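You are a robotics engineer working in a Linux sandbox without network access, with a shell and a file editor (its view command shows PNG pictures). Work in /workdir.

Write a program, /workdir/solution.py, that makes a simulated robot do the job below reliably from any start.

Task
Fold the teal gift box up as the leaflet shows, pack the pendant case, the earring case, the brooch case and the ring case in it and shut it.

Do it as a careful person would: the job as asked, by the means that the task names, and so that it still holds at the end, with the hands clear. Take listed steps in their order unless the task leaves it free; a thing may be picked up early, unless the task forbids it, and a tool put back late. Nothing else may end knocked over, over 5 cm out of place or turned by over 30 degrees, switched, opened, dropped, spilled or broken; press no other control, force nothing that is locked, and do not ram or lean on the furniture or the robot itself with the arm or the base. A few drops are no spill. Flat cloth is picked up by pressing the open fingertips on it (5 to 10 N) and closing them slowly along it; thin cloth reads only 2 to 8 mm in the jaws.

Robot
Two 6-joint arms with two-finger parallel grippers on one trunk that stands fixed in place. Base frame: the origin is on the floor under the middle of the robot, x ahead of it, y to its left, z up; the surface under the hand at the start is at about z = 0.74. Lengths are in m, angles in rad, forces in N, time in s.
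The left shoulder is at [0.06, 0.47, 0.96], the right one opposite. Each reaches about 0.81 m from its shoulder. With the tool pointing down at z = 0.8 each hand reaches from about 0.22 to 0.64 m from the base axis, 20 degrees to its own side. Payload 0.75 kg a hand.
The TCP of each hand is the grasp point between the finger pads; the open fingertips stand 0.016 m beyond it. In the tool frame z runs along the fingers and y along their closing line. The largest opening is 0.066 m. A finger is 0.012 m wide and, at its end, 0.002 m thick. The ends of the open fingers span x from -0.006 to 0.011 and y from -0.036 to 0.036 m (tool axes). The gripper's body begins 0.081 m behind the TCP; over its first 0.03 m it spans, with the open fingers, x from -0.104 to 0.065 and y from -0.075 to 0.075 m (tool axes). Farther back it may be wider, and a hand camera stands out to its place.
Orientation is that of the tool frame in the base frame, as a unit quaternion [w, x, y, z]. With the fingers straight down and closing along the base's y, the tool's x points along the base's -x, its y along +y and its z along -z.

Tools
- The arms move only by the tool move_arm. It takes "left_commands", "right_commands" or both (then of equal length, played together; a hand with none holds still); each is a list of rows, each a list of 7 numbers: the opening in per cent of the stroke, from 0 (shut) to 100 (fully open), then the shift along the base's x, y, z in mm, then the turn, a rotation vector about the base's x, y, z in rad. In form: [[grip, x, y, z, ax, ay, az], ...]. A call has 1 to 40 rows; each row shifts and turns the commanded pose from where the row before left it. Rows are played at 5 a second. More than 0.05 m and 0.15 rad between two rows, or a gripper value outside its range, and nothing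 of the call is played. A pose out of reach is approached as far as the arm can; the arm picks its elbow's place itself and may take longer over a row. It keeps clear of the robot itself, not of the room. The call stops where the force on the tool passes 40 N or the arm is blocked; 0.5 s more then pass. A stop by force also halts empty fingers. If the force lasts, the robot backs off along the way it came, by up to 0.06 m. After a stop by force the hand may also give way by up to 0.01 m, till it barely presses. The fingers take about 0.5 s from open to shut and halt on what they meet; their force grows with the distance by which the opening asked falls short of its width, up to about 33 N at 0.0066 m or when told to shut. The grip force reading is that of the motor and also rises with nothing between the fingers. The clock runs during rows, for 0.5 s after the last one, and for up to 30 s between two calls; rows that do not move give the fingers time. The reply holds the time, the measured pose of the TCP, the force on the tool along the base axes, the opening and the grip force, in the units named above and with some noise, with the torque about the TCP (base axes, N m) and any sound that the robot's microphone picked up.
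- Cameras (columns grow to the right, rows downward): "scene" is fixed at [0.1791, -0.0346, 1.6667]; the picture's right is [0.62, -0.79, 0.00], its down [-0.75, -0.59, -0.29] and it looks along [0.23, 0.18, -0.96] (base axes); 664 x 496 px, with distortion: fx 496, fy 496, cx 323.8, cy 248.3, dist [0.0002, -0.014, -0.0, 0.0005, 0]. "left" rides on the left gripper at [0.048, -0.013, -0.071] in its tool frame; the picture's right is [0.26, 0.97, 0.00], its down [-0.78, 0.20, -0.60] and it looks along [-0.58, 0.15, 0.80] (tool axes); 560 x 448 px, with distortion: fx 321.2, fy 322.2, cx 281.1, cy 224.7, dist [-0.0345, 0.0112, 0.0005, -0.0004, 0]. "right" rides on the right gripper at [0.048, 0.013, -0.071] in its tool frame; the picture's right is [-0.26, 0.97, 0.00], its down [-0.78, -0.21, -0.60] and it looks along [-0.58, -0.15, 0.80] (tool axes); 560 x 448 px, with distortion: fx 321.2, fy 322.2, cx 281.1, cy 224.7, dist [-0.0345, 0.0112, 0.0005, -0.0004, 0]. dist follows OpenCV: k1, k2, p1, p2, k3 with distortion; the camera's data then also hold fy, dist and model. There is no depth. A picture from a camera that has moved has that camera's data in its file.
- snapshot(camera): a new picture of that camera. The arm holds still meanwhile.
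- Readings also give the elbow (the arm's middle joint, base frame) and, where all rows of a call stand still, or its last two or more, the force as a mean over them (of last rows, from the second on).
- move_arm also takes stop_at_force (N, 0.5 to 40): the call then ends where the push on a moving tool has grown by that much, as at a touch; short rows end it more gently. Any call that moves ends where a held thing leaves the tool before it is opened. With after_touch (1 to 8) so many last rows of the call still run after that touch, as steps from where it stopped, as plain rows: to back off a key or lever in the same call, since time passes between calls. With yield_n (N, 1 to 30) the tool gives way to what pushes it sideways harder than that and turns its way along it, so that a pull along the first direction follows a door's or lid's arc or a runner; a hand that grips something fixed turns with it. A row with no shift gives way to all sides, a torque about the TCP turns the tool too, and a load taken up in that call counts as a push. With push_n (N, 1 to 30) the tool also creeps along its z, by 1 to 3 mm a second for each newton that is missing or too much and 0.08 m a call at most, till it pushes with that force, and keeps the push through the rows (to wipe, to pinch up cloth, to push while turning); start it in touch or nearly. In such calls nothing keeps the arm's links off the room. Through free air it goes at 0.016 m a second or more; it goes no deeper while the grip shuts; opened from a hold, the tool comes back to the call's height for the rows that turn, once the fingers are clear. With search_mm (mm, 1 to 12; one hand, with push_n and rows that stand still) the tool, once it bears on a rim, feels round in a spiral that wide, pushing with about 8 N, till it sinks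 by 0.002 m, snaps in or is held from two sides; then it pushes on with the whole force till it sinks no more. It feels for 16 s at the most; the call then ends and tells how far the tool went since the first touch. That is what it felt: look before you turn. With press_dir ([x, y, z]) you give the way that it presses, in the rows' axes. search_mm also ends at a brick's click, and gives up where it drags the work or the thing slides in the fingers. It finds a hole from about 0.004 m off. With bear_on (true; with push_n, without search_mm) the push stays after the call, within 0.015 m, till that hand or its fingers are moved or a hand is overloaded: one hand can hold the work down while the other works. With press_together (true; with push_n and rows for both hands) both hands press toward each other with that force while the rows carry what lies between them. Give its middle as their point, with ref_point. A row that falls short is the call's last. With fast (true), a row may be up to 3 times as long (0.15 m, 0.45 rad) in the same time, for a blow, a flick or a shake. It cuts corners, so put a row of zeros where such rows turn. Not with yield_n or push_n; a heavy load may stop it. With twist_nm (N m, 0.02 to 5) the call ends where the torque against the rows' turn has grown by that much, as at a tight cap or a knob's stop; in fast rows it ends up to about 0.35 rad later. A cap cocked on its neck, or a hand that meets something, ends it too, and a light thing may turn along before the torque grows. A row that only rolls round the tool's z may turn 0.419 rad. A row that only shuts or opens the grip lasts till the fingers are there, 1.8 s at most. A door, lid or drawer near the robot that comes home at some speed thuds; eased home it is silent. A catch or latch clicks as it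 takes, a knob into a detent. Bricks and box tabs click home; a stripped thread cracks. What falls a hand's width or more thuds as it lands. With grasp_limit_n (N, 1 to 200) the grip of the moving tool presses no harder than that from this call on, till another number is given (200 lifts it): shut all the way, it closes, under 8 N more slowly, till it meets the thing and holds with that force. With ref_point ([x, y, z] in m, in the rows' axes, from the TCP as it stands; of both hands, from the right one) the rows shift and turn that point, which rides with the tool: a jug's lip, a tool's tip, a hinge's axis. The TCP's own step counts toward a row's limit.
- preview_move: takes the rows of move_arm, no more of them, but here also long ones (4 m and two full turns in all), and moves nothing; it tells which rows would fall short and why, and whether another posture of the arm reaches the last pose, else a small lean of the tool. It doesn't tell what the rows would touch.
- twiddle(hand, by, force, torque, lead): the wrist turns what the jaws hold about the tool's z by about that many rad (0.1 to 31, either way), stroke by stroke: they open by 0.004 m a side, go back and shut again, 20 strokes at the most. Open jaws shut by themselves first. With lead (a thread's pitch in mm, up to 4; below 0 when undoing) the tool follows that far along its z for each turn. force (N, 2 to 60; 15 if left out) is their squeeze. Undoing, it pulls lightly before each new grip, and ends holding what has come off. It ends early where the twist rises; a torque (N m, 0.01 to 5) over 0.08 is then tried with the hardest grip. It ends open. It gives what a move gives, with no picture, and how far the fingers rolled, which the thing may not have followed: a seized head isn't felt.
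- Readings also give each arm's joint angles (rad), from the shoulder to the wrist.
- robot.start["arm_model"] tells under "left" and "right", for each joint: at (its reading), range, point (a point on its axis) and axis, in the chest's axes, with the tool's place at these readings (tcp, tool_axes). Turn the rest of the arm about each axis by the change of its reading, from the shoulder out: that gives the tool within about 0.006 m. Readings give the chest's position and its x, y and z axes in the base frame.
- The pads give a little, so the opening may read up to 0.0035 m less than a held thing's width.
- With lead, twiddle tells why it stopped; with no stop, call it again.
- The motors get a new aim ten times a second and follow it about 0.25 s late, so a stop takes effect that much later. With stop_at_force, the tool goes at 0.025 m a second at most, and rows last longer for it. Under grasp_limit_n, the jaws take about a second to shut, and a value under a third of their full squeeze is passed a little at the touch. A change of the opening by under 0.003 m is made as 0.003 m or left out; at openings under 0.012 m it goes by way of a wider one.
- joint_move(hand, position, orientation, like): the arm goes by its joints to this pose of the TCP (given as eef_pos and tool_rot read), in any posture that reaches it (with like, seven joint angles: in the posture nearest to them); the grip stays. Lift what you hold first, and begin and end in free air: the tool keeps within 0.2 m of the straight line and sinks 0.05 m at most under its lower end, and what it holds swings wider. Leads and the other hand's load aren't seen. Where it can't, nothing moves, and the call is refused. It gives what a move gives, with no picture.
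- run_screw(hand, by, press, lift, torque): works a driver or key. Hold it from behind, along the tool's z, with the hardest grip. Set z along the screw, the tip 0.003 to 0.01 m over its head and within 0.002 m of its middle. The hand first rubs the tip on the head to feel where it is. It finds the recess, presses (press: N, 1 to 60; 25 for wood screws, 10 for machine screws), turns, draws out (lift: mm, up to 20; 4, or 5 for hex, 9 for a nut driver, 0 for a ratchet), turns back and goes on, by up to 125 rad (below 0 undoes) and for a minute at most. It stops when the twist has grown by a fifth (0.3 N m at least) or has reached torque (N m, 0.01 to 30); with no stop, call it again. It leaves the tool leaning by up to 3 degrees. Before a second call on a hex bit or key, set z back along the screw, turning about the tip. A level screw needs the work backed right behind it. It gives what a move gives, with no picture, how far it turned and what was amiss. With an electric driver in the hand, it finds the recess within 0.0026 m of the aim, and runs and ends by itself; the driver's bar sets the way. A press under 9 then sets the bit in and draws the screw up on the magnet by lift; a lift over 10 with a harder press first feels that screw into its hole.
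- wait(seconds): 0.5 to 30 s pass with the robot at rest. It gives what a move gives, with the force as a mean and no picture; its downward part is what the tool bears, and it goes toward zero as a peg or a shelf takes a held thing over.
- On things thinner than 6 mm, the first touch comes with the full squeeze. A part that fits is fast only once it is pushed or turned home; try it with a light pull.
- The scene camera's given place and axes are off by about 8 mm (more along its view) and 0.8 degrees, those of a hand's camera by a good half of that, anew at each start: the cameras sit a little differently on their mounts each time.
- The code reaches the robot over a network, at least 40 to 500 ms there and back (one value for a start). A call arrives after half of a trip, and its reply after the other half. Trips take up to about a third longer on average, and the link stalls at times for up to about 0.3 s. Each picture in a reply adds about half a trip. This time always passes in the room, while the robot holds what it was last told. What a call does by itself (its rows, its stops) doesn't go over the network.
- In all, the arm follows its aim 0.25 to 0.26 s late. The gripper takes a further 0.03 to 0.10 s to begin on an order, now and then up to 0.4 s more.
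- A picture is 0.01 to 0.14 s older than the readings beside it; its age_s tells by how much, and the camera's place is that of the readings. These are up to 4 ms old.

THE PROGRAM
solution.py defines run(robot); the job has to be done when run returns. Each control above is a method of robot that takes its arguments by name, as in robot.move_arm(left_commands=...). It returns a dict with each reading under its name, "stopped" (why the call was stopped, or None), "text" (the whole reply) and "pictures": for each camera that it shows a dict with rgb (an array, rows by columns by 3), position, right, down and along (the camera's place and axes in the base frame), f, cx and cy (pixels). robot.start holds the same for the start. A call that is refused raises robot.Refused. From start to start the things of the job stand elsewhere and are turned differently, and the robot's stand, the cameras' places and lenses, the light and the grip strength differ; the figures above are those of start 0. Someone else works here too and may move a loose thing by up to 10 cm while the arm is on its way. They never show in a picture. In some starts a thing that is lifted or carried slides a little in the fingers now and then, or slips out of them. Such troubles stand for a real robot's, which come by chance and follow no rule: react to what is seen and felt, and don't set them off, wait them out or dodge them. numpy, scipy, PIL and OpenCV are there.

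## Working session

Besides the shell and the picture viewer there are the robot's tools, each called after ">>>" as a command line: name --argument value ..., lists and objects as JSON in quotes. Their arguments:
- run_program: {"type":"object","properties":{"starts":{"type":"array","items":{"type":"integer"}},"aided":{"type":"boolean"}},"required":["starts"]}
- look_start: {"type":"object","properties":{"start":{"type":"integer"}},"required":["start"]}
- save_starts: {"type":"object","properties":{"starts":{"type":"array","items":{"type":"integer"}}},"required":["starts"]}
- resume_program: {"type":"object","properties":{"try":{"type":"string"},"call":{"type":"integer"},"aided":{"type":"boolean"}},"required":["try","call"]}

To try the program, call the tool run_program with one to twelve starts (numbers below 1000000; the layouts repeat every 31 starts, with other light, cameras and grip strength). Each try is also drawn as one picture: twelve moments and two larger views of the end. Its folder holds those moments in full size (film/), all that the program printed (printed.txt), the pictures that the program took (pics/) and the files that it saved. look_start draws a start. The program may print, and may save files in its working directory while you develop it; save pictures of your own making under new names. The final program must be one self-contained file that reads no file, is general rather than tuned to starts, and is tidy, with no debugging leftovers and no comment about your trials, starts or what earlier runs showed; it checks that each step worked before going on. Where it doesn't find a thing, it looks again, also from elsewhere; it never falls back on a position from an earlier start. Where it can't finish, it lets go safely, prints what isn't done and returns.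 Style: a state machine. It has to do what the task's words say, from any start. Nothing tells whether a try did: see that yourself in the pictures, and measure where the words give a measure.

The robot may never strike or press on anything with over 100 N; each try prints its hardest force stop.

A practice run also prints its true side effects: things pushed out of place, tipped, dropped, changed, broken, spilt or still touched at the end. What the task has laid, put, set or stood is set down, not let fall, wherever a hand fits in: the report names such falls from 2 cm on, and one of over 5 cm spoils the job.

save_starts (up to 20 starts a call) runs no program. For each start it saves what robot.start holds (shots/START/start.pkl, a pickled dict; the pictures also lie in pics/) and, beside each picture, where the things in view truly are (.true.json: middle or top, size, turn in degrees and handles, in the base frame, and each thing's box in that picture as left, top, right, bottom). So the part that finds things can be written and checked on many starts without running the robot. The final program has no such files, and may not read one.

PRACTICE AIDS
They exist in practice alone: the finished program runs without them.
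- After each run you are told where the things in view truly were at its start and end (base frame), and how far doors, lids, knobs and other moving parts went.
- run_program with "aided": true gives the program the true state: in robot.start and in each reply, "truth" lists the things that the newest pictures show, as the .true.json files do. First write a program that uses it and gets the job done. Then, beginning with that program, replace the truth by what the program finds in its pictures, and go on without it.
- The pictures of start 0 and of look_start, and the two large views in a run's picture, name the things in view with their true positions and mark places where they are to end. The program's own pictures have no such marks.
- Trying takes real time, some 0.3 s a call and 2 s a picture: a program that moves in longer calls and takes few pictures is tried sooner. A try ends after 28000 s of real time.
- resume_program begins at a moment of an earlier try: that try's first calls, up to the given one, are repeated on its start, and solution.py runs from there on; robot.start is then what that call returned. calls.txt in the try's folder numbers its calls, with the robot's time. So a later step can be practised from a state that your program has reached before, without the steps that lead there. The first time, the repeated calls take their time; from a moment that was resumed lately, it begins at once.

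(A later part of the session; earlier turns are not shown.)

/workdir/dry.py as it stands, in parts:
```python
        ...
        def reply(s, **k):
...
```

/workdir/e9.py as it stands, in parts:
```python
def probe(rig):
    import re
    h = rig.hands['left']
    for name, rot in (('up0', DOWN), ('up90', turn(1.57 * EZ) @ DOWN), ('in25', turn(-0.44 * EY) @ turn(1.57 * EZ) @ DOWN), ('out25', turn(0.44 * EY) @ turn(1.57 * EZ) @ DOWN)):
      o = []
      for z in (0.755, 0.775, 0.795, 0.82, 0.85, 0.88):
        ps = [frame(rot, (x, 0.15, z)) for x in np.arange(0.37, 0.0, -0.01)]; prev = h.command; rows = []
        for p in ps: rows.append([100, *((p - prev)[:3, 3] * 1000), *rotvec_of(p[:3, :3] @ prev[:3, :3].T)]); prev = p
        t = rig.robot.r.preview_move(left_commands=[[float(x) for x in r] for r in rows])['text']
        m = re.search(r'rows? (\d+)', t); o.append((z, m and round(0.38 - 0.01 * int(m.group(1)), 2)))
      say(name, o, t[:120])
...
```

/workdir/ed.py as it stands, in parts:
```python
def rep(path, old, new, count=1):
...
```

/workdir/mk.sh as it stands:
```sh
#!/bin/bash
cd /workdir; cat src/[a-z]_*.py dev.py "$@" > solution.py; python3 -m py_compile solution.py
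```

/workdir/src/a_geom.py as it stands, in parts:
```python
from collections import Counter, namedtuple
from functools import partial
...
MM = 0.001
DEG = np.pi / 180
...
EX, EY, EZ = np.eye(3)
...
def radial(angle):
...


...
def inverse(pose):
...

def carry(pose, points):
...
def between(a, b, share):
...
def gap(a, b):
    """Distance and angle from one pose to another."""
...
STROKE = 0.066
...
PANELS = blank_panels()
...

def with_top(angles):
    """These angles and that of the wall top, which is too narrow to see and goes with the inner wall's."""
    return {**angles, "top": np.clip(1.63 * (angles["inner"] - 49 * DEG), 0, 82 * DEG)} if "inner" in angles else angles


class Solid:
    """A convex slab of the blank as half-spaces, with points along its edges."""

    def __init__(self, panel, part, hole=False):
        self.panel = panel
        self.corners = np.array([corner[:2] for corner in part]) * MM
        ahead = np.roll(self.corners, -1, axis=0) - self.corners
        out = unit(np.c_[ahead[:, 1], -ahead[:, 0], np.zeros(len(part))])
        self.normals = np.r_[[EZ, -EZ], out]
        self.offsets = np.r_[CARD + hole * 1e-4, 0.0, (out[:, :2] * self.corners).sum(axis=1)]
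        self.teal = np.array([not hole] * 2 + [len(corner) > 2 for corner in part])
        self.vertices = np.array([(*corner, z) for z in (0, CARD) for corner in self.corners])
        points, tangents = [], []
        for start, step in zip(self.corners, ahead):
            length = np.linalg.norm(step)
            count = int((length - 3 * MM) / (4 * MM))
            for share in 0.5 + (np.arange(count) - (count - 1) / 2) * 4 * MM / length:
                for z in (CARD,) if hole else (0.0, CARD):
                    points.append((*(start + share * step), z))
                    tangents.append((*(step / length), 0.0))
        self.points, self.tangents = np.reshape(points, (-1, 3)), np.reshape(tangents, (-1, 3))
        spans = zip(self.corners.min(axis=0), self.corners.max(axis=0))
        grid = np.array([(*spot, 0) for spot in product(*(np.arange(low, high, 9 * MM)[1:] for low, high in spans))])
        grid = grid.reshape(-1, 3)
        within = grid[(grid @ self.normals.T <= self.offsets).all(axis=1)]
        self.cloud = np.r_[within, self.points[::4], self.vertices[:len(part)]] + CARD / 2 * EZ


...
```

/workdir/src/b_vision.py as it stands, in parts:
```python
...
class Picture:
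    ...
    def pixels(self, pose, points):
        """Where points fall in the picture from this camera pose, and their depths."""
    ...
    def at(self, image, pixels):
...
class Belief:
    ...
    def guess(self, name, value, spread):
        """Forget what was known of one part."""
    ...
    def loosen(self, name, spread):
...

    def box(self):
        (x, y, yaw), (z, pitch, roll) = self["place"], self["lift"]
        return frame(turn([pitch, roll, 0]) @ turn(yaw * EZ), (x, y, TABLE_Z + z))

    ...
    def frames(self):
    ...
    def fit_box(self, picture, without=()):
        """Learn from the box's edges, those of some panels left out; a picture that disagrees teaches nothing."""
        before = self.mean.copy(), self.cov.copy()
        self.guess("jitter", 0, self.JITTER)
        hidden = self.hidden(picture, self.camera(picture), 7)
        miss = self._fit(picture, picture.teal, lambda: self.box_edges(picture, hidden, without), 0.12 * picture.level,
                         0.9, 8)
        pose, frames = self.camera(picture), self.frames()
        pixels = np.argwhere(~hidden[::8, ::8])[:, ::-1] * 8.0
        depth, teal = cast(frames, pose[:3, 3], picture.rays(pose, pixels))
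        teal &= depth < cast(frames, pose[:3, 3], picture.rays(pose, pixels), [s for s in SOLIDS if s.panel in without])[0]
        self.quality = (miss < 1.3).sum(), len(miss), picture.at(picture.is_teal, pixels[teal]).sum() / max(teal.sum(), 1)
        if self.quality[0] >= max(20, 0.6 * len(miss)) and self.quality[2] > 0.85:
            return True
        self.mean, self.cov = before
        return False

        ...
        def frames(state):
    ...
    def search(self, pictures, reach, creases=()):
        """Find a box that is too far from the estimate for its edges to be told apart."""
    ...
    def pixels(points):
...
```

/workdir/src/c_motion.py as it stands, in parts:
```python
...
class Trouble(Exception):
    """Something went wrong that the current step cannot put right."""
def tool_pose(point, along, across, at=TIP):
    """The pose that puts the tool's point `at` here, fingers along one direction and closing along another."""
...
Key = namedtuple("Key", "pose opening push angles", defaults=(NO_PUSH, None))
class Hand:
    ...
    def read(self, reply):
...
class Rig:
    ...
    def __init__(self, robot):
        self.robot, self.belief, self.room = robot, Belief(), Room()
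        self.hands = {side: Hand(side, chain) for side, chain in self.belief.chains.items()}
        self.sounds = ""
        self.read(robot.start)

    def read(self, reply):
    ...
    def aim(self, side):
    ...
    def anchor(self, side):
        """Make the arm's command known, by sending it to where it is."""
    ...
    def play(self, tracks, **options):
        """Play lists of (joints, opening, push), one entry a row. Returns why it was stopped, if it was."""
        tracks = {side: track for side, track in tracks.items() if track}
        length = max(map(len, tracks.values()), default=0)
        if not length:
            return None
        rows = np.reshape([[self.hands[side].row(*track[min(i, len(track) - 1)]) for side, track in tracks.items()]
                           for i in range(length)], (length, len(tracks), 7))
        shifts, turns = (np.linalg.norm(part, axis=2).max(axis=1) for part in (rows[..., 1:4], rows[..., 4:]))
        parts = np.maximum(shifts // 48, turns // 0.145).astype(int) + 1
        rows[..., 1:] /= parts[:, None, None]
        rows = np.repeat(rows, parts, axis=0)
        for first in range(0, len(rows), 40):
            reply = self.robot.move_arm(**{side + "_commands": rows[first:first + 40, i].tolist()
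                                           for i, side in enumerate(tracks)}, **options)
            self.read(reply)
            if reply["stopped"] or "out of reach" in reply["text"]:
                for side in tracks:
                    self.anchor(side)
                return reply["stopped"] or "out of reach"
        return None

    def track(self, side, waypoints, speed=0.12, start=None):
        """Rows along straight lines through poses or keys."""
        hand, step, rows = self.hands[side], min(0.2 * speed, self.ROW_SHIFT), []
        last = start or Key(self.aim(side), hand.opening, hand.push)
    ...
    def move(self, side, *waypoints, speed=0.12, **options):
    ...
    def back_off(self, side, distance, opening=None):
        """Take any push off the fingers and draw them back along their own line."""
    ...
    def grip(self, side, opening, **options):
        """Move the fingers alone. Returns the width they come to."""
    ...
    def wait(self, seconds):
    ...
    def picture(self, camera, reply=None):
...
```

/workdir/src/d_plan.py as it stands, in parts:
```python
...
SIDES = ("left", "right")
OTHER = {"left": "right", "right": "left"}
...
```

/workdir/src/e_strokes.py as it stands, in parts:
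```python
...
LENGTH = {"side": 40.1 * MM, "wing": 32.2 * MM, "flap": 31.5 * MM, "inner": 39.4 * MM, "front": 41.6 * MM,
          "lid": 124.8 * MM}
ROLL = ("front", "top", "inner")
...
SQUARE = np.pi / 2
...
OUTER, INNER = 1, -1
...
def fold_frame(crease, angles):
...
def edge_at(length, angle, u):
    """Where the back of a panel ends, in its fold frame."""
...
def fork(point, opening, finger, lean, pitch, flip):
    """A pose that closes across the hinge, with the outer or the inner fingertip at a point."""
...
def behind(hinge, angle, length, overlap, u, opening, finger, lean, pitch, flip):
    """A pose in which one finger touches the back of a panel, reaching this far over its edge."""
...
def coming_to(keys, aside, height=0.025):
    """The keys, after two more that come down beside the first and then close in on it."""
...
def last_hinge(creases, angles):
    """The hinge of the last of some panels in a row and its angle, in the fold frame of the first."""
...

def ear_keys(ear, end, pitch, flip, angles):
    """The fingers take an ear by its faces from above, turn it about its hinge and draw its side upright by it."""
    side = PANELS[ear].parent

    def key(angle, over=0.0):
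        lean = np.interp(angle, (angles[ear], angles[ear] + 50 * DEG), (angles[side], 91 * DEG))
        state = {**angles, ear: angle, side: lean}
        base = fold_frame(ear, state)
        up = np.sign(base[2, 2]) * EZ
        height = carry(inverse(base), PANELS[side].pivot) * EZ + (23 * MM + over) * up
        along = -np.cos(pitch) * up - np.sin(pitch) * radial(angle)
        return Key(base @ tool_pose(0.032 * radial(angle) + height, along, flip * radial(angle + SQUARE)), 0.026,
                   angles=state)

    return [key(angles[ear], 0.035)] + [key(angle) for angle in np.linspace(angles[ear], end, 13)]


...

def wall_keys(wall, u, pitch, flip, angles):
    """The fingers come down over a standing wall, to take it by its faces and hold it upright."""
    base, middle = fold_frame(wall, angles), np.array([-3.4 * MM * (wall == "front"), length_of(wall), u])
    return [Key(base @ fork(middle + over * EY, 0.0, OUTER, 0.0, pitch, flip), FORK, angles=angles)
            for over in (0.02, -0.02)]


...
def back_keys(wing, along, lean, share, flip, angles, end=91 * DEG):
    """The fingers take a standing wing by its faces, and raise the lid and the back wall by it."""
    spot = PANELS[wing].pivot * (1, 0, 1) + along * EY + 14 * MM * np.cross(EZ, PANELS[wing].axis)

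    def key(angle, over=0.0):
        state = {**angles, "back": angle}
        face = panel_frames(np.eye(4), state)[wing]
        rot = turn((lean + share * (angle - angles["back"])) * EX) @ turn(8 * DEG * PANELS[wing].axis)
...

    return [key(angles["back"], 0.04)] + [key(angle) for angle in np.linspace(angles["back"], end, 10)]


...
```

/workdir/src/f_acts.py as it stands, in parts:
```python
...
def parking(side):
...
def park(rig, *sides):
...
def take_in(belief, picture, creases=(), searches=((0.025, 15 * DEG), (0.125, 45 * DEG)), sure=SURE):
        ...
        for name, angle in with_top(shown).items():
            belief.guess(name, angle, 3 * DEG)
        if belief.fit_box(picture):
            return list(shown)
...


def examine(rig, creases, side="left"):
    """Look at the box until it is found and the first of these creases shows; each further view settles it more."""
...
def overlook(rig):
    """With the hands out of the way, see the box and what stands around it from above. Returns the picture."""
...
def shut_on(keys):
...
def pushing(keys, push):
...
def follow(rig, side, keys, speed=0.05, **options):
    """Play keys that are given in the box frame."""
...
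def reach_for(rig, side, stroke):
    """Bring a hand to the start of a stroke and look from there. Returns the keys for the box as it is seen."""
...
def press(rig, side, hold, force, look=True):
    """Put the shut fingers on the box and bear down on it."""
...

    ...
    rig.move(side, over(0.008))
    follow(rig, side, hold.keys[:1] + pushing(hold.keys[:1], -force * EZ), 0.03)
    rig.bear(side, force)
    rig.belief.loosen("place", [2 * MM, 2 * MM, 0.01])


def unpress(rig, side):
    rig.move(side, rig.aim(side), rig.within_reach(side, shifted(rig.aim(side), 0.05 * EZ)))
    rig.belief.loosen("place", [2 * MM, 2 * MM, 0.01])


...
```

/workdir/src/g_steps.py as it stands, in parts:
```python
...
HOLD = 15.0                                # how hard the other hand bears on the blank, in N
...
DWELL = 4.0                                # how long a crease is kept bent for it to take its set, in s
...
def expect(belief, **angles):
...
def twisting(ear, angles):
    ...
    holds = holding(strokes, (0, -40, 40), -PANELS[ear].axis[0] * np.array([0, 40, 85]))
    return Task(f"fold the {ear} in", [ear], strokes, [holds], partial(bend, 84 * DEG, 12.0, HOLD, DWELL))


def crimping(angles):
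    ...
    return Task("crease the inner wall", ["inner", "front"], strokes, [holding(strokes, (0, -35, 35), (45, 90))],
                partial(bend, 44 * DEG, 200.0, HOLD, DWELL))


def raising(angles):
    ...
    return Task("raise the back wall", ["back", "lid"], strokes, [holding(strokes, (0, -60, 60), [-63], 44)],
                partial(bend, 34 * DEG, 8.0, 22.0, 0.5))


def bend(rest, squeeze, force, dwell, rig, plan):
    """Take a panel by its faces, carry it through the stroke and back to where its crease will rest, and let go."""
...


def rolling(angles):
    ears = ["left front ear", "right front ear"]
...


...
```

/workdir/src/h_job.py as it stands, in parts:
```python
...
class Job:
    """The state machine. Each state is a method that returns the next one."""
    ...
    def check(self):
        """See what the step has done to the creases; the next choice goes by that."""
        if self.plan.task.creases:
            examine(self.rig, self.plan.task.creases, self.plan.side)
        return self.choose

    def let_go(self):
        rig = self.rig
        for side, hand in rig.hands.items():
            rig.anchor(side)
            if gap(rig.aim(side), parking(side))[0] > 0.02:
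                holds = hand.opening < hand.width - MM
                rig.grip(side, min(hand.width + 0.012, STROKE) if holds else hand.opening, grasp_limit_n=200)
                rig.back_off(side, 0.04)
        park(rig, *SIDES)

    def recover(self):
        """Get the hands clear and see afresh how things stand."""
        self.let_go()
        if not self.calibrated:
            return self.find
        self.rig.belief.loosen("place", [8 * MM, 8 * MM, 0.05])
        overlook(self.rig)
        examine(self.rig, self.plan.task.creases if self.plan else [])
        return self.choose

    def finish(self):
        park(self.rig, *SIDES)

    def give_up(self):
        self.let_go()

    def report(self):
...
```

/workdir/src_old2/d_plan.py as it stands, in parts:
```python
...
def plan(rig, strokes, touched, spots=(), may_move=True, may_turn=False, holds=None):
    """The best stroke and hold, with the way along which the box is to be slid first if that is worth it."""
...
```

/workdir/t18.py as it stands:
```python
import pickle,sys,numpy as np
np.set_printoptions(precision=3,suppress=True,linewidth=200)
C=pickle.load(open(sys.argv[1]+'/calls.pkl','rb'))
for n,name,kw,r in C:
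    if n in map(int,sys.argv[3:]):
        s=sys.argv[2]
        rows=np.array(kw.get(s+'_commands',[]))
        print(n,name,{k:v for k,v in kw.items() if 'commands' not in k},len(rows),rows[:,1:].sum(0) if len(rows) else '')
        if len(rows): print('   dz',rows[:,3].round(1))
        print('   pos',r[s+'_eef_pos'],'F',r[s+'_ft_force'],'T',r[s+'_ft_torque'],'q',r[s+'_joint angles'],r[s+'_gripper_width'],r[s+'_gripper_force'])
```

```bash
cd /workdir && for r in 031 032 033; do echo == $r; cut -c1-220 runs/${r}_start14/log.txt | sed -e 's/box [0-9]* [0-9]* [0-9]* y-[0-9]* t[0-9]//' -e 's/ g [0-9.]* / /' | tail -24; done
```

```text
== 031
187  look r 48/56 box 445 104 y-57.2 Ls 80~0 Rs 76~1 LF 82~3 RF 76~1 LB 82~2 RB 80~1 top 10~2 |  Ls 79 Rs 77 LF 82 RF 80 LB 81 RB 81 top 10 in -1
191 down r tip [   0.6 -142.6    9.6] miss [0.6 0.6 0.1] F [-0.4  2.5  2.8] w 29.7 |  Ls 79 Rs 77 LF 82 RF 80 LB 81 RB 81 top 10 in -1
192 to 32 r tip [  -1.3 -110.4   55.1] miss [-1.3 -1.5 -1.2] F [-2.5 -2.6 -5.4] w 30.8 |  Ls 79 Rs 77 LF 82 RF 80 LB 81 RB 81 fr 25 top 25 in 8
193 to 63 r tip [  0.5 -79.4  80.8] miss [ 0.5 -3.1  0.2] F [ 4.  -8.4  1.2] w 30.5 |  Ls 79 Rs 77 LF 82 RF 80 LB 81 RB 81 fr 58 top 23 in 7
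194 to 95 r tip [  0.8 -37.8  82. ] miss [ 0.8 -2.2  0.2] F [  5.4 -10.7   2.4] w 30.5 |  Ls 78 Rs 75 LF 93 RF 94 LB 81 RB 81 fr 91 top 23 in 7
195 back r tip [   2.1 -109.3   53.9] miss [ 2.1 -0.4 -2.4] F [-4.8  7.  -3. ] w 30.2 |  Ls 78 Rs 75 LF 82 RF 80 LB 81 RB 81 fr 45 top 12 in 2
197  look r 109/112 box 446 104 y-56.9 Ls 77~1 Rs 75~1 LF 80~0 RF 76~1 LB 81~3 RB 84~2 fr 44~2 top 12~3 |  Ls 78 Rs 75 LF 82 RF 80 LB 81 RB 81 fr 45 top 12 in 2
== checkpoint raised call 198
plan 0.6s ('right', [0.0, 0.436, 0.0, -1.0], array([ 3.4, 60.1, 16.5]), 3, array([401.3,  59. , -26.9]))
201  look l 76/79 box 446 105 y-57.1 Ls 79~1 Rs 75~3 LF 82~3 RF 80~3 LB 81~2 RB 81~3 fr 45~3 top 12~3 |  Ls 78 Rs 75? LF 82 RF 80 LB 81 RB 81 fr 45 top 12 in 1
207  look l 77/80 box 399 61 y-27.2 Ls 78~0 Rs 75~3 LF 82~3 RF 80~3 LB 81~2 RB 81~3 fr 45~3 top 12~3 |  Ls 78 Rs 75? LF 82 RF 80 LB 81 RB 81 fr 44 top 12 in 1
211  look r FAIL box 399 61 y-27.2 Ls 78~0 Rs 75~3 LF 82~3 RF 80~3 LB 81~2 RB 81~3 fr 45~3 top 12~3 |  Ls 78 Rs 75 LF 82? RF 80 LB 81 RB 81 fr 44 top 12 in 1
212 to [90, 16, 5] r tip [  0.7 -79.6  65.2] miss [ 0.7 -1.6  0.3] F [-0.8 -8.9  1.4] w 46.2 |  Ls 78? Rs 74 LF 90 RF 91 fr 89 top 17 in 4
213 to [90, 58, 11] r tip [  0.6 -55.8  49. ] miss [0.6 0.7 2.6] F [-1.1 -6.2  6.9] w 46.8 |  Ls 78? Rs 76 LF 110 RF 108 fr 94 top 48 in 13
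214 to [90, 90, 15] r tip [  0.7 -51.5  36.5] miss [ 0.7  2.3 10.4] F [ -1.4 -10.9  18.8] w 45.6 |  Ls 78? Rs 79 LF 110 RF 111 fr 94 top 42 in 45
217 to [90, 90, 37] r tip [  0.7 -48.6  37.8] miss [ 0.7  4.2 16.5] F [ -1.6 -19.1  22.9] w 35.3 |  Ls 78? Rs 80 LF 109 RF 109 fr 93 top 39 in 56
218 to [90, 90, 58] r tip [  0.9 -50.4  37.1] miss [ 0.9  5.8 20.3] F [ -0.7 -16.3  22.1] w 31.4 |  Ls 78? Rs 81 LF 104 RF 104 fr 92 top 22 in 83
219 to [90, 90, 79] r tip [  0.7 -62.4  11.5] miss [ 0.7 -1.7 -3. ] F [ 0.4 -0.8  5.4] w 15.7 |  Ls 87 Rs 87 LF 90 RF 90 fr 90 top 52 in 121
220 to [90, 90, 90] r tip [  0.7 -63.   10.8] miss [ 0.7  0.2 -3.4] F [-0.1 -2.4  3.6] w 10.4 |  Ls 87 Rs 87 LF 90 RF 90 fr 91 top 55 in 122
221 pinch r tip [  0.7 -63.4  10.6] miss [ 0.7 -0.2 -3.6] F [ 0.1 -3.4  4.3] w 8.1 |  Ls 87 Rs 87 LF 90 RF 90 fr 91 top 58 in 122
224 open r tip [  0.6 -63.5  10.6] miss [ 0.6 -0.3 -3.6] F [-1.2  0.1  1.1] w 30.2 |  Ls 87 Rs 87 LF 89 RF 89 fr 89 top 49 in 112
226  look r 103/103 box 402 61 y-27.3 Ls 87~3 Rs 78~1 LF 82~3 RF 80~3 LB 81~3 RB 81~3 fr 49~1 top 30~2 in 70~2 |  Ls 87? Rs 78 LF 82 RF 80 LB 81 RB 81 fr 53 top 30 in 68
== checkpoint rolled call 227
229  look s 318/372 box 402 61 y-27.3 Ls 81~0 Rs 77~1 LF 83~3 RF 80~3 LB 80~3 RB 83~2 fr 50~1 top 29~2 in 70~2 |  Ls 82 Rs 78? LF 82? RF 80? LB 81 RB 81? fr 53? top 30? in 68?
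== 032
223 light r tip [ -0.9 -65.2  10.4] miss [ 0.1  0.1 -0. ] F [ 1.3 10.6  2.5] w 8.4 |  Ls 87 Rs 87 LF 90 RF 90 fr 91 top 58 in 121
224 down15 r tip [ -1.  -65.1  10.1] miss [-0.   0.2  2.7] F [ 0.3  4.1 20.7] w 8.4 |  Ls 87 Rs 87 LF 90 RF 90 fr 91 top 60 in 120
225 down28 r tip [ -1.4 -65.3   5. ] miss [-0.4 -0.  -0.5] F [ 0.5 -3.6 20. ] w 9.0 |  Ls 87 Rs 87 LF 90 RF 90 fr 91 top 61 in 118
227 hard r tip [ -1.1 -65.5   4.1] miss [ 0.3 -0.1 -0.9] F [ 0.5  7.  -6. ] w 8.1 |  Ls 87 Rs 87 LF 90 RF 90 fr 90 top 61 in 118
228 y-3 r tip [ -1.8 -66.9   3.9] miss [-0.4  1.4 -1.1] F [ 0.2 18.1 -4.9] w 8.1 |  Ls 87 Rs 87 LF 90 RF 90 fr 90 top 61 in 118
229 y3 r tip [ -1.9 -66.8   3.8] miss [-0.5 -4.5 -1.2] F [ -1.3 -16.7   3.4] w 8.1 |  Ls 87 Rs 87 LF 90 RF 90 fr 90 top 62 in 118
230 y0 r tip [ -1.9 -66.9   3.9] miss [-0.4 -1.5 -1.1] F [ 1.6 15.  -3.1] w 8.1 |  Ls 87 Rs 87 LF 90 RF 90 fr 90 top 61 in 119
232 lean8 r tip [ -1.8 -66.1   3.2] miss [-0.4 -2.2 -1.5] F [ 1.2 15.4 -3.1] w 9.2 |  Ls 87 Rs 87 LF 90 RF 90 fr 90 top 60 in 120
233 lean16 r tip [ -1.9 -64.1   3.2] miss [-0.5 -1.6 -1.5] F [ 2.6 16.5 -3.9] w 14.3 |  Ls 87 Rs 87 LF 90 RF 90 fr 90 top 56 in 116
234 lean0 r tip [ -2.  -68.6   3.4] miss [-0.6 -3.2 -1.6] F [ -2.4 -16.1   4.7] w 8.1 |  Ls 87 Rs 87 LF 90 RF 90 fr 91 top 60 in 119
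235 lean-8 r tip [ -1.9 -68.8   7.2] miss [-0.5 -2.1  1.8] F [ -1.3 -14.9   3.4] w 8.7 |  Ls 88 Rs 88 LF 90 RF 90 fr 91 top 60 in 119
236 lean0 r tip [ -1.8 -68.    4.1] miss [-0.4 -2.7 -0.9] F [1.9 8.4 0.1] w 8.1 |  Ls 87 Rs 87 LF 90 RF 90 fr 91 top 60 in 120
237 open r tip [ -1.9 -67.1   4.7] miss [-0.5 -1.8 -0.3] F [ 1.   5.6 -3. ] w 30.5 |  Ls 87 Rs 87 LF 89 RF 89 fr 89 top 52 in 108
== 033
plan 0.6s ('right', [0.0, 0.436, 0.0, -1.0], array([ 3.4, 60.1, 16.5]), 3, array([401.3,  59. , -26.9]))
201  look l 76/79 box 446 105 y-57.1 Ls 79~1 Rs 75~3 LF 82~3 RF 80~3 LB 81~2 RB 81~3 fr 45~3 top 12~3 |  Ls 78 Rs 75? LF 82 RF 80 LB 81 RB 81 fr 45 top 12 in 1
207  look l 75/79 box 399 60 y-27.4 Ls 78~0 Rs 75~3 LF 82~3 RF 80~3 LB 81~2 RB 81~3 fr 45~3 top 12~3 |  Ls 78 Rs 75? LF 82 RF 80 LB 81 RB 81 fr 44 top 12 in 1
211  look r FAIL box 399 60 y-27.4 Ls 78~0 Rs 75~3 LF 82~3 RF 80~3 LB 81~2 RB 81~3 fr 45~3 top 12~3 |  Ls 78 Rs 75 LF 82? RF 80 LB 81 RB 81 fr 44 top 12 in 1
212 to [90, 16, 5] r tip [  0.1 -75.2  57.3] miss [ 0.1 -1.6 -0.3] F [-1. -9.  2.] w 26.0 |  Ls 78? Rs 74 LF 92 RF 93 fr 90 top 15 in 2
213 to [90, 48, 8] r tip [  0.2 -61.2  50.9] miss [0.2 0.7 0.4] F [-0.9 -7.6  9.2] w 26.6 |  Ls 78? Rs 74 LF 119 RF 109 fr 95 top 36 in 10
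214 to [90, 69, 10] r tip [  0.3 -57.1  44.4] miss [0.3 0.5 1.6] F [-1.  -5.8 15.9] w 26.9 |  Ls 78? Rs 76 LF 115 RF 116 fr 95 top 55 in 11
215 to [90, 90, 12] r tip [  0.1 -56.3  43.4] miss [0.1 0.3 8.9] F [-1.  -9.1 24.3] w 26.9 |  Ls 78? Rs 77 LF 117 RF 118 fr 95 top 57 in 12
216 to [90, 90, 34] r tip [  0.4 -55.5  44.1] miss [ 0.4  0.6 15.4] F [ -3.1 -24.7  27.8] w 25.2 |  Ls 78? Rs 78 LF 118 RF 120 fr 95 top 59 in 13
217 to [90, 90, 57] r tip [  0.5 -54.1  45.4] miss [ 0.5  3.4 22.8] F [ -1.4 -21.6  28.3] w 21.0 |  Ls 78? Rs 79 LF 119 RF 121 fr 95 top 61 in 13
218 to [90, 90, 79] r tip [  0.4 -51.3  46.7] miss [ 0.4  9.5 29.2] F [ -1.8 -13.1  25.5] w 14.6 |  Ls 78? Rs 79 LF 120 RF 121 fr 95 top 64 in 12
219 to [90, 90, 90] r tip [  0.4 -49.9  46.1] miss [ 0.4 13.3 30.5] F [-1.  -6.5 23.5] w 10.1 |  Ls 78? Rs 82 LF 121 RF 121 fr 93 top 70 in 11
220 pinch r tip [  0.4 -51.5  41.6] miss [ 0.4 11.7 26. ] F [-0.8 -6.  21.4] w 0.0 |  Ls 92 Rs 92 LF 116 RF 117 fr 84 top 94 in 7
223 open r tip [  0.5 -49.7  43.2] miss [ 0.5 13.5 27.6] F [-0.1  0.5 16.8] w 29.4 |  Ls 90 Rs 90 LF 88 RF 88 fr 68 top 100 in 7
225  look r 128/142 box 401 60 y-27.5 Ls 89~3 Rs 76~1 LF 78~1 RF 78~0 LB 81~3 RB 81~3 fr 53~1 top 55~2 in 4~2 |  Ls 90? Rs 78 LF 82 RF 80 LB 81 RB 81 fr 56 top 54 in 2
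== checkpoint rolled call 226
```

```bash
cd /workdir && python3 t18.py runs/059_start14 right 96 97 98 99 197 198 199 | grep -v dz | cut -c1-260; python3 t18.py runs/059_start14 left 96 97 98 197 198 | grep pos | cut -c1-200; python3 - <<'E'
import pickle,numpy as np
np.set_printoptions(precision=3,suppress=True,linewidth=200)
C=pickle.load(open('/workdir/runs/059_start14/calls.pkl','rb'))
for n,name,kw,r in C:
    if n in (97,198):
        print(np.array(kw['right_commands'])[::3]); print(r['clock'])
    if n in (96,197): print(r['clock'])
E
```

```text
96 move_arm {'grasp_limit_n': 12.0} 1 [0. 0. 0. 0. 0. 0.]
   pos [0.3478, -0.0065, 0.7772] F [-3.4, -5.4, 1.1] T [0.2, -0.17, -0.1] q [0.948, 1.037, 0.0, 0.84, 0.185, 1.422, -2.829] 0.0022 18.1
97 move_arm {} 36 [38.033 57.362 28.813  0.099 -0.013 -2.637]
   pos [0.3539, 0.0584, 0.7805] F [-9.4, 3.0, -3.2] T [-1.01, 0.8, 1.85] q [1.075, 0.937, 0.0, 1.033, -0.047, 0.913, -0.143] 0.016 14.2
98 wait {'seconds': 4.0} 0 
   pos [0.3536, 0.0595, 0.7805] F [-12.5, -3.3, -1.7] T [-0.34, 0.56, 1.5] q [1.077, 0.935, 0.0, 1.035, -0.045, 0.908, -0.119] 0.0165 13.9
99 move_arm {} 15 [-34.966 -10.495 -26.302  -0.122   0.038   1.085]
   pos [0.3687, 0.0498, 0.7808] F [-2.0, -2.5, -0.2] T [0.02, 0.19, 0.07] q [1.021, 0.942, 0.0, 1.019, 0.052, 0.932, -0.415] 0.0039 13.7
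197 move_arm {'grasp_limit_n': 12.0} 1 [0. 0. 0. 0. 0. 0.]
   pos [0.3156, -0.0159, 0.7819] F [-2.7, -3.0, 3.0] T [0.28, 0.16, 0.12] q [1.168, 0.873, 0.0, 1.162, -0.307, 1.216, 2.702] 0.0022 18.5
198 move_arm {} 36 [ 2.6   60.558  4.07  -0.272  0.019  2.744]
  -0.3  -4.2 -10.3]
   pos [0.342, 0.0266, 0.7805] F [-0.3, 0.6, 0.4] T [0.01, 0.01, -0.08] q [1.047, 0.824, 0.0, 1.257, 0.028, 0.817, -0.122] 0.0118 1.3
199 joint_move {'hand': 'right', 'position': [0.34544123408650423, 0.0327842976921147, 0.7983683304034114], 'orientation': [0.12005008032622323, -0.5406829697385758, 0.829346675782742, 0.07371564159971196], 'like': [1.0469056305776914, 0.8233093731887082, 0.0,
   pos [0.3429, 0.0262, 0.7805] F [-1.1, -0.6, -3.0] T [-0.02, -0.22, -0.02] q [1.045, 0.824, 0.0, 1.257, 0.026, 0.817, -0.127] 0.0025 18.3
   pos [0.4486, 0.1666, 0.7574] F [-2.7, -0.1, 20.3] T [-0.05, 0.07, 0.04] q [0.681, 0.771, 0.0, 1.431, -0.054, 0.946, 1.246] 0.0 25.8
   pos [0.4597, 0.1762, 0.7576] F [11.1, 3.5, 14.8] T [-0.04, 0.05, 0.08] q [0.658, 0.771, 0.0, 1.429, -0.073, 0.935, 1.246] 0.0 25.5
   pos [0.4598, 0.1762, 0.7575] F [8.6, 3.3, 15.8] T [-0.06, -0.09, 0.01] q [0.658, 0.771, 0.0, 1.429, -0.073, 0.934, 1.246] 0.0 24.9
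   pos [0.3583, 0.175, 0.7573] F [0.0, 0.2, 20.8] T [-0.05, 0.02, 0.0] q [0.798, 0.59, 0.0, 1.803, -0.054, 0.756, 2.635] 0.0 25.5
   pos [0.3597, 0.1777, 0.7573] F [-1.6, -0.1, -2.3] T [-0.02, -0.05, -0.03] q [0.794, 0.588, 0.0, 1.803, -0.061, 0.761, 2.648] 0.0 25.2
252.7
[[ 0.    -1.57   2.46   0.412 -0.013  0.001 -0.07 ]
 [ 0.    -0.988  2.825  0.189 -0.011 -0.002 -0.075]
 [ 0.    -0.185  2.712 -0.061 -0.01  -0.006 -0.074]
 [ 0.     0.587  3.666  5.538  0.001 -0.011 -0.075]
 [ 0.     0.746  4.576 12.182  0.027  0.001 -0.077]
 [ 0.     1.508  1.775  0.188  0.007  0.002 -0.074]
 [ 0.     2.088  1.248  0.109  0.006 -0.001 -0.072]
 [ 0.     1.931  1.204  0.295  0.008  0.002 -0.073]
 [ 0.     2.12   0.765  0.329  0.008  0.002 -0.073]
 [ 0.     2.204  0.293  0.343  0.008  0.002 -0.073]
 [ 0.     2.181 -0.194  0.335  0.008  0.002 -0.073]
 [ 0.     2.057 -0.676  0.304  0.008  0.002 -0.073]]
260.5
497.6
[[ 0.     2.799  0.824  0.472 -0.016  0.006  0.071]
 [ 0.     2.585  1.339  0.258 -0.015  0.008  0.076]
 [ 0.     2.253  1.777  0.035 -0.012  0.009  0.077]
 [ 0.     1.152  2.675  1.566 -0.004  0.009  0.075]
 [ 0.     2.944  4.345 18.236  0.016 -0.021  0.081]
 [ 0.    -0.496  2.651 -0.085 -0.003 -0.     0.075]
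 [ 0.    -0.378  2.41   0.095 -0.004 -0.004  0.077]
 [ 0.    -0.885  2.242  0.047 -0.004 -0.004  0.077]
 [ 0.    -1.336  1.951 -0.008 -0.005 -0.004  0.076]
 [ 0.    -1.712  1.557 -0.07  -0.005 -0.004  0.076]
 [ 0.    -2.003  1.083 -0.137 -0.005 -0.004  0.076]
 [ 0.    -3.105 -1.118 -0.259 -0.013  0.001  0.076]]
505.7
```

```bash
cd /workdir && cat ed.py && python3 - <<'E'
from ed import *
rep('a_geom.py','from collections import Counter','import re\nfrom collections import Counter')
between('a_geom.py','def with_top(angles):','class Solid:','''def with_top(angles):
    """These angles and that of the wall top, which is too narrow to see and goes with the inner wall's."""
    if "inner" not in angles:
        return angles
    return {**angles, "top": np.interp(angles["inner"] / DEG, (0, 30, 65, 98), (0, 15, 20, 81)) * DEG}


''')
rep('c_motion.py','''            if reply["stopped"] or "out of reach" in reply["text"]:
                for side in tracks:
                    self.anchor(side)
                return reply["stopped"] or "out of reach"
''','''            if reply["stopped"] or "out of reach" in reply["text"]:
                for side in tracks:
                    self.anchor(side)
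                left = re.search(r"row (\\d+) \\((\\w+) hand\\): the held thing left", reply["stopped"] or "")
                if left and left[2] in tracks and tracks[left[2]][-1][1] > 0:        # open fingers only brushed it
                    done = np.searchsorted(np.cumsum(parts), first + int(left[1]), side="right")
                    return self.play({side: track[min(done, len(track) - 1):] for side, track in tracks.items()}, **options)
                return reply["stopped"] or "out of reach"
''')
rep('c_motion.py','''        self.sounds = ""
        self.read(robot.start)''','''        self.sounds, self.holder = "", None    # what was heard, and which hand bears on the box
        self.read(robot.start)''')
rep('f_acts.py','''    follow(rig, side, hold.keys[:1] + pushing(hold.keys[:1], -force * EZ), 0.03)
''','''    rig.holder = side
    follow(rig, side, hold.keys[:1] + pushing(hold.keys[:1], -force * EZ), 0.03)
''')
rep('f_acts.py','''def unpress(rig, side):
''','''def unpress(rig, side):
    rig.holder = None
''')
between('h_job.py','    def let_go(self):','    def finish(self):','''    def let_go(self):
        """Open the fingers and draw them off, the box being held down meanwhile if it was."""
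        rig, holder = self.rig, self.rig.holder
        for side in SIDES:
            rig.anchor(side)
        if holder:
            rig.move(holder, Key(rig.aim(holder), 0.0, -HOLD * EZ))
        for side, hand in rig.hands.items():
            if side != holder and gap(rig.aim(side), parking(side))[0] > 0.02:
                rig.grip(side, min(hand.width + 0.026, STROKE), grasp_limit_n=200)
                rig.back_off(side, 0.06)
        if holder:
            unpress(rig, holder)
        park(rig, *SIDES)

    def recover(self):
        """Get the hands clear and see afresh how things stand."""
        self.let_go()
        if not self.calibrated:
            return self.find
        self.rig.belief.disturb(8 * MM, 7 * DEG)
        overlook(self.rig)
        examine(self.rig, self.plan.task.creases if self.plan else [])
        return self.choose

''')
rep('h_job.py','''        if self.plan.task.creases:
            examine''','''        if self.plan.task.creases:
            self.rig.belief.disturb(2 * MM, 3 * DEG)
            examine''')
rep('b_vision.py','''    def box(self):
''','''    def disturb(self, shift, bend=0.0):
        """Allow for the box having slid, and for its standing panels having been bent."""
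        self.loosen("place", [shift, shift, shift / 0.2])
        self.loosen("creases", bend * np.clip(abs(self["creases"]) / (20 * DEG), 0.2, 1))

    def box(self):
''')
rep('b_vision.py','''        self.quality = (miss < 1.3).sum(), len(miss), picture.at(picture.is_teal, pixels[teal]).sum() / max(teal.sum(), 1)
''','''        allowed = 1 + 0.5 * MM * picture.focal[0] / gap(pose, frames["floor"])[0]
        self.quality = (miss < allowed).sum(), len(miss), picture.at(picture.is_teal, pixels[teal]).sum() / max(teal.sum(), 1)
''')
rep('f_acts.py','''            belief.guess(name, angle, 3 * DEG)
''','''            belief.guess(name, angle, (6 if name in ROLL[1:] else 3) * DEG)
''')
between('e_strokes.py','def ear_keys(','def wall_keys(','''def there_and_back(start, peak, rest, count):
    return [*np.linspace(start, peak, count), *np.linspace(peak, rest, count // 2 + 1)[1:]]


def ear_keys(ear, end, pitch, flip, angles):
    """The fingers take an ear by its faces from above, turn it about its hinge, and last draw its side upright."""
    side = PANELS[ear].parent

    def key(angle, lean=min(angles[side], 84 * DEG), over=0.0):
        state = {**angles, ear: angle, side: lean}
        base = fold_frame(ear, state)
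        up = np.sign(base[2, 2]) * EZ
        height = carry(inverse(base), PANELS[side].pivot) * EZ + (23 * MM + over) * up
        along = -np.cos(pitch) * up - np.sin(pitch) * radial(angle)
        return Key(base @ tool_pose(0.032 * radial(angle) + height, along, flip * radial(angle + SQUARE)), 0.026,
                   angles=state)

    return ([key(angles[ear], over=0.035)] + [key(angle) for angle in there_and_back(angles[ear], end, 87 * DEG, 13)]
            + [key(87 * DEG, SQUARE)])


def crimp_keys(u, pitch, flip, angles):
    """The fingers take the inner wall by its faces and bend it on its own crease, sparing that of the wall top."""
    base = fold_frame("front", angles)

    def key(stage, over=0.0):
        state = {**angles, **dict(zip(ROLL, stage))}
        hinge, angle = last_hinge(ROLL, state)
        point = hinge + (0.011 + over) * radial(angle) + u * EZ
        return Key(base @ fork(point, 0.0, OUTER, SQUARE - angle, pitch, flip), 0.026, angles=state)

    start, (peak, rest) = [angles[name] for name in ROLL], np.array([(30, 15, 82), (38, 14, 38)]) * DEG
    return [key(start, 0.045)] + [key(stage) for stage in there_and_back(start, peak, rest, 9)]


def roll_keys(u, lean, pitch, flip, angles):
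    """The inner finger stands the front up, folds the inner wall down and draws it and the top in over the ears."""
    base, keys = fold_frame("front", angles), []
    stages = np.array([[angles[name] / DEG for name in ROLL], (88, 22, max(50, angles["inner"] / DEG + 8)),
                       (88, 22, 115), (88, 55, 122)]) * DEG
    for share in np.r_[np.linspace(0, 0.15, 4), np.linspace(0.2, 1, 13)]:
        state = {**angles, **{name: np.interp(share, (0, 0.2, 0.8, 1), values) for name, values in zip(ROLL, stages.T)}}
        hinge, angle = last_hinge(ROLL, state)
        reach, force, tilt, spare = (np.interp(share, (0, 0.2, 0.35, 0.9), values) for values in (
            np.array([27, 33, 34, 34]) * MM, (1, 6, 8, 8), (lean, lean, lean, 0), np.array([8, 8, 0, 0]) * MM))
        wall = edge_at(0.025, stages[-1, 0], 0)[0]
        width = (wall - (hinge + edge_at(reach, angle, 0))[0]) / np.cos(tilt) + spare if share >= 0.2 else 0.048
        push = force * radial(angle + SQUARE) * (angle < np.pi, 1, 1)
        pose = behind(hinge, angle, LENGTH["inner"], LENGTH["inner"] - reach, u, width, INNER, tilt, pitch, flip)
        keys.append(Key(base @ pose, width, base[:3, :3] @ push, state))
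    return coming_to(keys, 12 * MM * base[:3, 0])


''')
rep('e_strokes.py','''[key(angle) for angle in np.linspace(angles["back"], end, 10)]''','''[key(angle) for angle in there_and_back(angles["back"], end, 34 * DEG, 10)]''')
rep('g_steps.py','partial(bend, 84 * DEG, 12.0, HOLD, DWELL)','partial(bend, 12.0, HOLD, DWELL)')
rep('g_steps.py','partial(bend, 44 * DEG, 200.0, HOLD, DWELL)','partial(bend, 200.0, HOLD, DWELL)')
rep('g_steps.py','partial(bend, 34 * DEG, 8.0, 22.0, 0.5)','partial(bend, 8.0, 22.0, 0.5)')
between('g_steps.py','def bend(rest','def rolling(','''def bend(squeeze, force, dwell, rig, plan):
    """Take a panel by its faces, carry it through the stroke and back to where its crease will rest, and let go."""
    side, crease = plan.side, plan.task.creases[0]
    press(rig, OTHER[side], plan.holds[0], force)
    keys = reach_for(rig, side, plan.stroke)
    turning = np.argmax([key.angles[crease] for key in keys]) + 1
    follow(rig, side, keys[:2])
    if rig.grip(side, 0.0, grasp_limit_n=squeeze) > 7 * MM:
        raise Trouble(f"the fingers did not close on the {crease}")
    follow(rig, side, shut_on(keys[2:turning]), 0.06)
    rig.wait(dwell)
    follow(rig, side, shut_on(keys[turning:]), 0.08)
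    rig.grip(side, keys[0].opening, grasp_limit_n=200)
    rig.back_off(side, 0.04)
    unpress(rig, OTHER[side])
    expect(rig.belief, **{name: keys[-1].angles[name] for name in plan.task.creases})


''')
E
grep -n 'loosen("place"' src/*.py
```

```text
def rep(path, old, new, count=1):
    s = open('/workdir/src/' + path).read()
    assert old in s, (path, old)
    assert count != 1 or s.count(old) == 1, ('multiple', path, old)
    open('/workdir/src/' + path, 'w').write(s.replace(old, new))
def between(path, a, b, new):
    s = open('/workdir/src/' + path).read()
    i = s.index(a); j = s.index(b, i) if b else len(s)
    open('/workdir/src/' + path, 'w').write(s[:i] + new + s[j:])
src/b_vision.py:110:        self.loosen("place", [shift, shift, shift / 0.2])
src/f_acts.py:97:    belief.loosen("place", [1.5 * MM, 1.5 * MM, 0.005])
src/f_acts.py:181:    rig.belief.loosen("place", [2 * MM, 2 * MM, 0.01])
src/f_acts.py:187:    rig.belief.loosen("place", [2 * MM, 2 * MM, 0.01])
src/g_steps.py:49:    rig.belief.loosen("place", [6 * MM, 6 * MM, 0.03])
src/g_steps.py:308:    belief.loosen("place", [4 * MM, 4 * MM, 0.02])
src/g_steps.py:338:    belief.loosen("place", [4 * MM, 4 * MM, 0.02])
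```

```bash
cd /workdir && sed -i -E 's/belief\.loosen\("place", \[([0-9.]+) \* MM, [0-9.]+ \* MM, [0-9.]+\]\)/belief.disturb(\1 * MM)/' src/f_acts.py src/g_steps.py && cat > x0.py <<'E'
SPLIT=('inner wall down','shut')
RESUME='/workdir/runs/059_start14/ck_86.pkl'
Job.SETBACKS=3
E
./mk.sh x0.py && cat dry.py | head -60
```

```text
# dry run of solution.py: the arms follow perfectly, pictures teach nothing after the first
import sys, os, lib, numpy as np, pickle
def dry(i):
    S = lib.start(i); TR = lib.truth(i)
    G = {}; exec(compile(open('/workdir/solution.py').read(), 'solution.py', 'exec'), G)
    os.makedirs('/tmp/dry/%d' % i, exist_ok=True); os.chdir('/tmp/dry/%d' % i); open('log.txt', 'w')
    class Robot:
        Refused = RuntimeError; start = S; rows = 0
        def reply(s, **k):
            r = dict(S); r.update(stopped=None, text='clock', clock=s.rows / 5, heard='click click')
            for side, h in G['JOB'][0].rig.hands.items():
                q = h.goal if h.goal is not None else h.q; P = h.chain.pose(q); x, y, z, w = G['Rotation'].from_matrix(P[:3, :3]).as_quat()
                job = G['JOB'][0]; least = 0.003
                if job.plan and 'pack' in job.plan.task.name and job.hauls == 0 and side == job.plan.side: least = job.plan.stroke.make.args[1].opening - 0.007
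                r[side + '_eef_pos'] = P[:3, 3]; r[side + '_tool_rot'] = [w, x, y, z]; r[side + '_joint angles'] = np.insert(q, 2, 0); r[side + '_gripper_width'] = h.opening or least
            return r
        def move_arm(s, **k):
            for c in ('left_commands', 'right_commands'):
                for row in k.get(c, []):
                    if np.linalg.norm(row[1:4]) > 50 or np.linalg.norm(row[4:]) > 0.15 or not np.isfinite(row).all(): raise RuntimeError('row too long %s' % row)
            s.rows += max(len(k.get(c, [])) for c in ('left_commands', 'right_commands')); return s.reply()
        def __getattr__(s, n): return lambda **k: s.reply()
    def take_in(B, p, creases=(), **k):
        if 'side' in ''.join(creases) and B.angle(creases[0]) > 1: B.guess(creases[0], 1.38, 0.02)
        return list(creases)
    def find_case(B, p, name, near, reach):
        if name in B.packed: return G['place_of'](B.box() @ B.packed[name]), 1.0
        t = TR.get(name)
        if t is None: return G['_find_case'](B, p, name, near, reach)
        return np.r_[t['centre'][:2], t['yaw'] * np.pi / 180], 1.0
    see = G['Room'].see; seen = []
    def see2(room, B, p):
        if not seen:
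            rig = G['JOB'][0].rig
            for c in ('left', 'right', 'scene'): see(room, B, rig.picture(c, S))
            room.bare |= (room.cells[:, 0] < 0.36) & (room.cells[:, 1] > 0.1) & (room.cells[:, 1] < 0.4)
            room.measure(); seen.append(1)
    G['Room'].see = see2; G['take_in'] = take_in; G['find_case'] = find_case; G['RESUME'] = None; G['STOP'] = None
    r = Robot(); G['run'](r); return open('log.txt').read()
if __name__ == '__main__':
    for i in sys.argv[1:]:
        print(dry(int(i)))
```

>>> resume_program --try "059_start14" --call 86 --aided true

```text
start 14: the program ran to its end; ended at 1107 s after 399 calls; force stops 0; side effects: none; picture: runs/060_start14/film.png
truly, at the start (base frame, m): teal gift box middle [0.374, 0.113, 0.741], turned -55.0 degrees; pendant case middle [0.412, -0.235, 0.752], turned 6.0 degrees; teal gift box inside top [0.376, 0.114, 0.743], turned -55.0 degrees; earring case middle [0.494, -0.232, 0.752], turned -4.0 degrees; brooch case middle [0.409, -0.155, 0.752], turned -1.0 degrees; ring case middle [0.491, -0.152, 0.752], turned 10.0 degrees; order tray middle [0.451, -0.193, 0.744], turned 2.0 degrees; polishing cloth middle [0.458, -0.447, 0.756], its own corners [[0.374, -0.413, 0.741], [0.354, -0.495, 0.742], [0.524, -0.445, 0.741], [0.495, -0.322, 0.741]], 32% lying open; teal gift box front wall middle [0.303, 0.063, 0.741], turned to -0.0 degrees (shut 90.0, open 0.0); teal gift box wall top middle [0.284, 0.05, 0.741], turned to -0.0 degrees (shut 90.0, open 0.0); teal gift box inner wall middle [0.265, 0.037, 0.741], turned to 0.0 degrees (shut 90.0, open 0.0); teal gift box left front ear middle [0.241, 0.15, 0.741], turned to -0.0 degrees (shut 90.0, open 0.0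); teal gift box left side middle [0.313, 0.2, 0.741], turned to 0.0 degrees (shut 90.0, open 0.0); teal gift box right front ear middle [0.363, -0.025, 0.741], turned to -0.0 degrees (shut 90.0, open 0.0); teal gift box right side middle [0.435, 0.026, 0.741], turned to 0.0 degrees (shut 90.0, open 0.0); teal gift box back wall middle [0.445, 0.163, 0.741], turned to -0.0 degrees (shut 90.0, open 0.0)
truly, at the end (base frame, m): teal gift box middle [0.422, 0.1, 0.742], turned -67.0 degrees; pendant case middle [0.412, -0.235, 0.752], turned 6.0 degrees; teal gift box inside top [0.424, 0.101, 0.743], turned -67.0 degrees; earring case middle [0.494, -0.232, 0.752], turned -4.0 degrees; brooch case middle [0.409, -0.155, 0.752], turned -1.0 degrees; ring case middle [0.491, -0.152, 0.752], turned 10.0 degrees; polishing cloth middle [0.458, -0.447, 0.756], its own corners [[0.374, -0.413, 0.741], [0.354, -0.495, 0.742], [0.524, -0.445, 0.741], [0.495, -0.322, 0.741]], 32% lying open; folded work t-shirt middle [0.422, 0.541, 0.769], turned -89.0 degrees; folded work t-shirt middle [0.428, 0.533, 0.749], turned -91.0 degrees; teal gift box left side middle [0.388, 0.182, 0.762], turned to 83.1 degrees (shut 90.0, open 0.0); order tray middle [0.451, -0.193, 0.744], turned 2.0 degrees; teal gift box left back ear middle [0.456, 0.186, 0.764], turned to 87.2 degrees (shut 90.0, open 0.0); teal gift box left front ear middle [0.338, 0.134, 0.764], turned to 86.4 degrees (shut 90.0, open 0.0); teal gift box left lid wing middle [0.543, 0.255, 0.742], turned to 1.1 degrees (shut 90.0, open 0.0); teal gift box inner wall middle [0.354, 0.072, 0.788], turned to 70.7 degrees (shut 90.0, open 0.0); teal gift box wall top middle [0.338, 0.065, 0.777], turned to 33.6 degrees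 (shut 90.0, open 0.0)
truly, parts that move: teal gift box front wall turns from 90 (shut) to 0 (open) degrees: -0 at the start, -0.2 to 91.4 on the way, 52.7 at the end; teal gift box wall top turns from 90 (shut) to 0 (open) degrees: -0 at the start, -0 to 72.1 on the way, 33.6 at the end; teal gift box inner wall turns from 90 (shut) to 0 (open) degrees: 0 at the start, -1.1 to 123.3 on the way, 70.7 at the end; teal gift box left front ear turns from 90 (shut) to 0 (open) degrees: -0 at the start, -21.3 to 148.9 on the way, 86.4 at the end; teal gift box left side turns from 90 (shut) to 0 (open) degrees: 0 at the start, 0 to 143.7 on the way, 83.1 at the end; teal gift box right front ear turns from 90 (shut) to 0 (open) degrees: -0 at the start, -12.2 to 144 on the way, 83.9 at the end; teal gift box right side turns from 90 (shut) to 0 (open) degrees: 0 at the start, 0 to 140.1 on the way, 81 at the end; teal gift box back wall turns from 90 (shut) to 0 (open) degrees: -0 at the start, -0.5 to 4 on the way, 0 at the end
Not done: folding the box, packing the pendant case, packing the earring case, packing the brooch case, packing the ring case, shutting the lid (it did not work to fold the inner wall down).
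```

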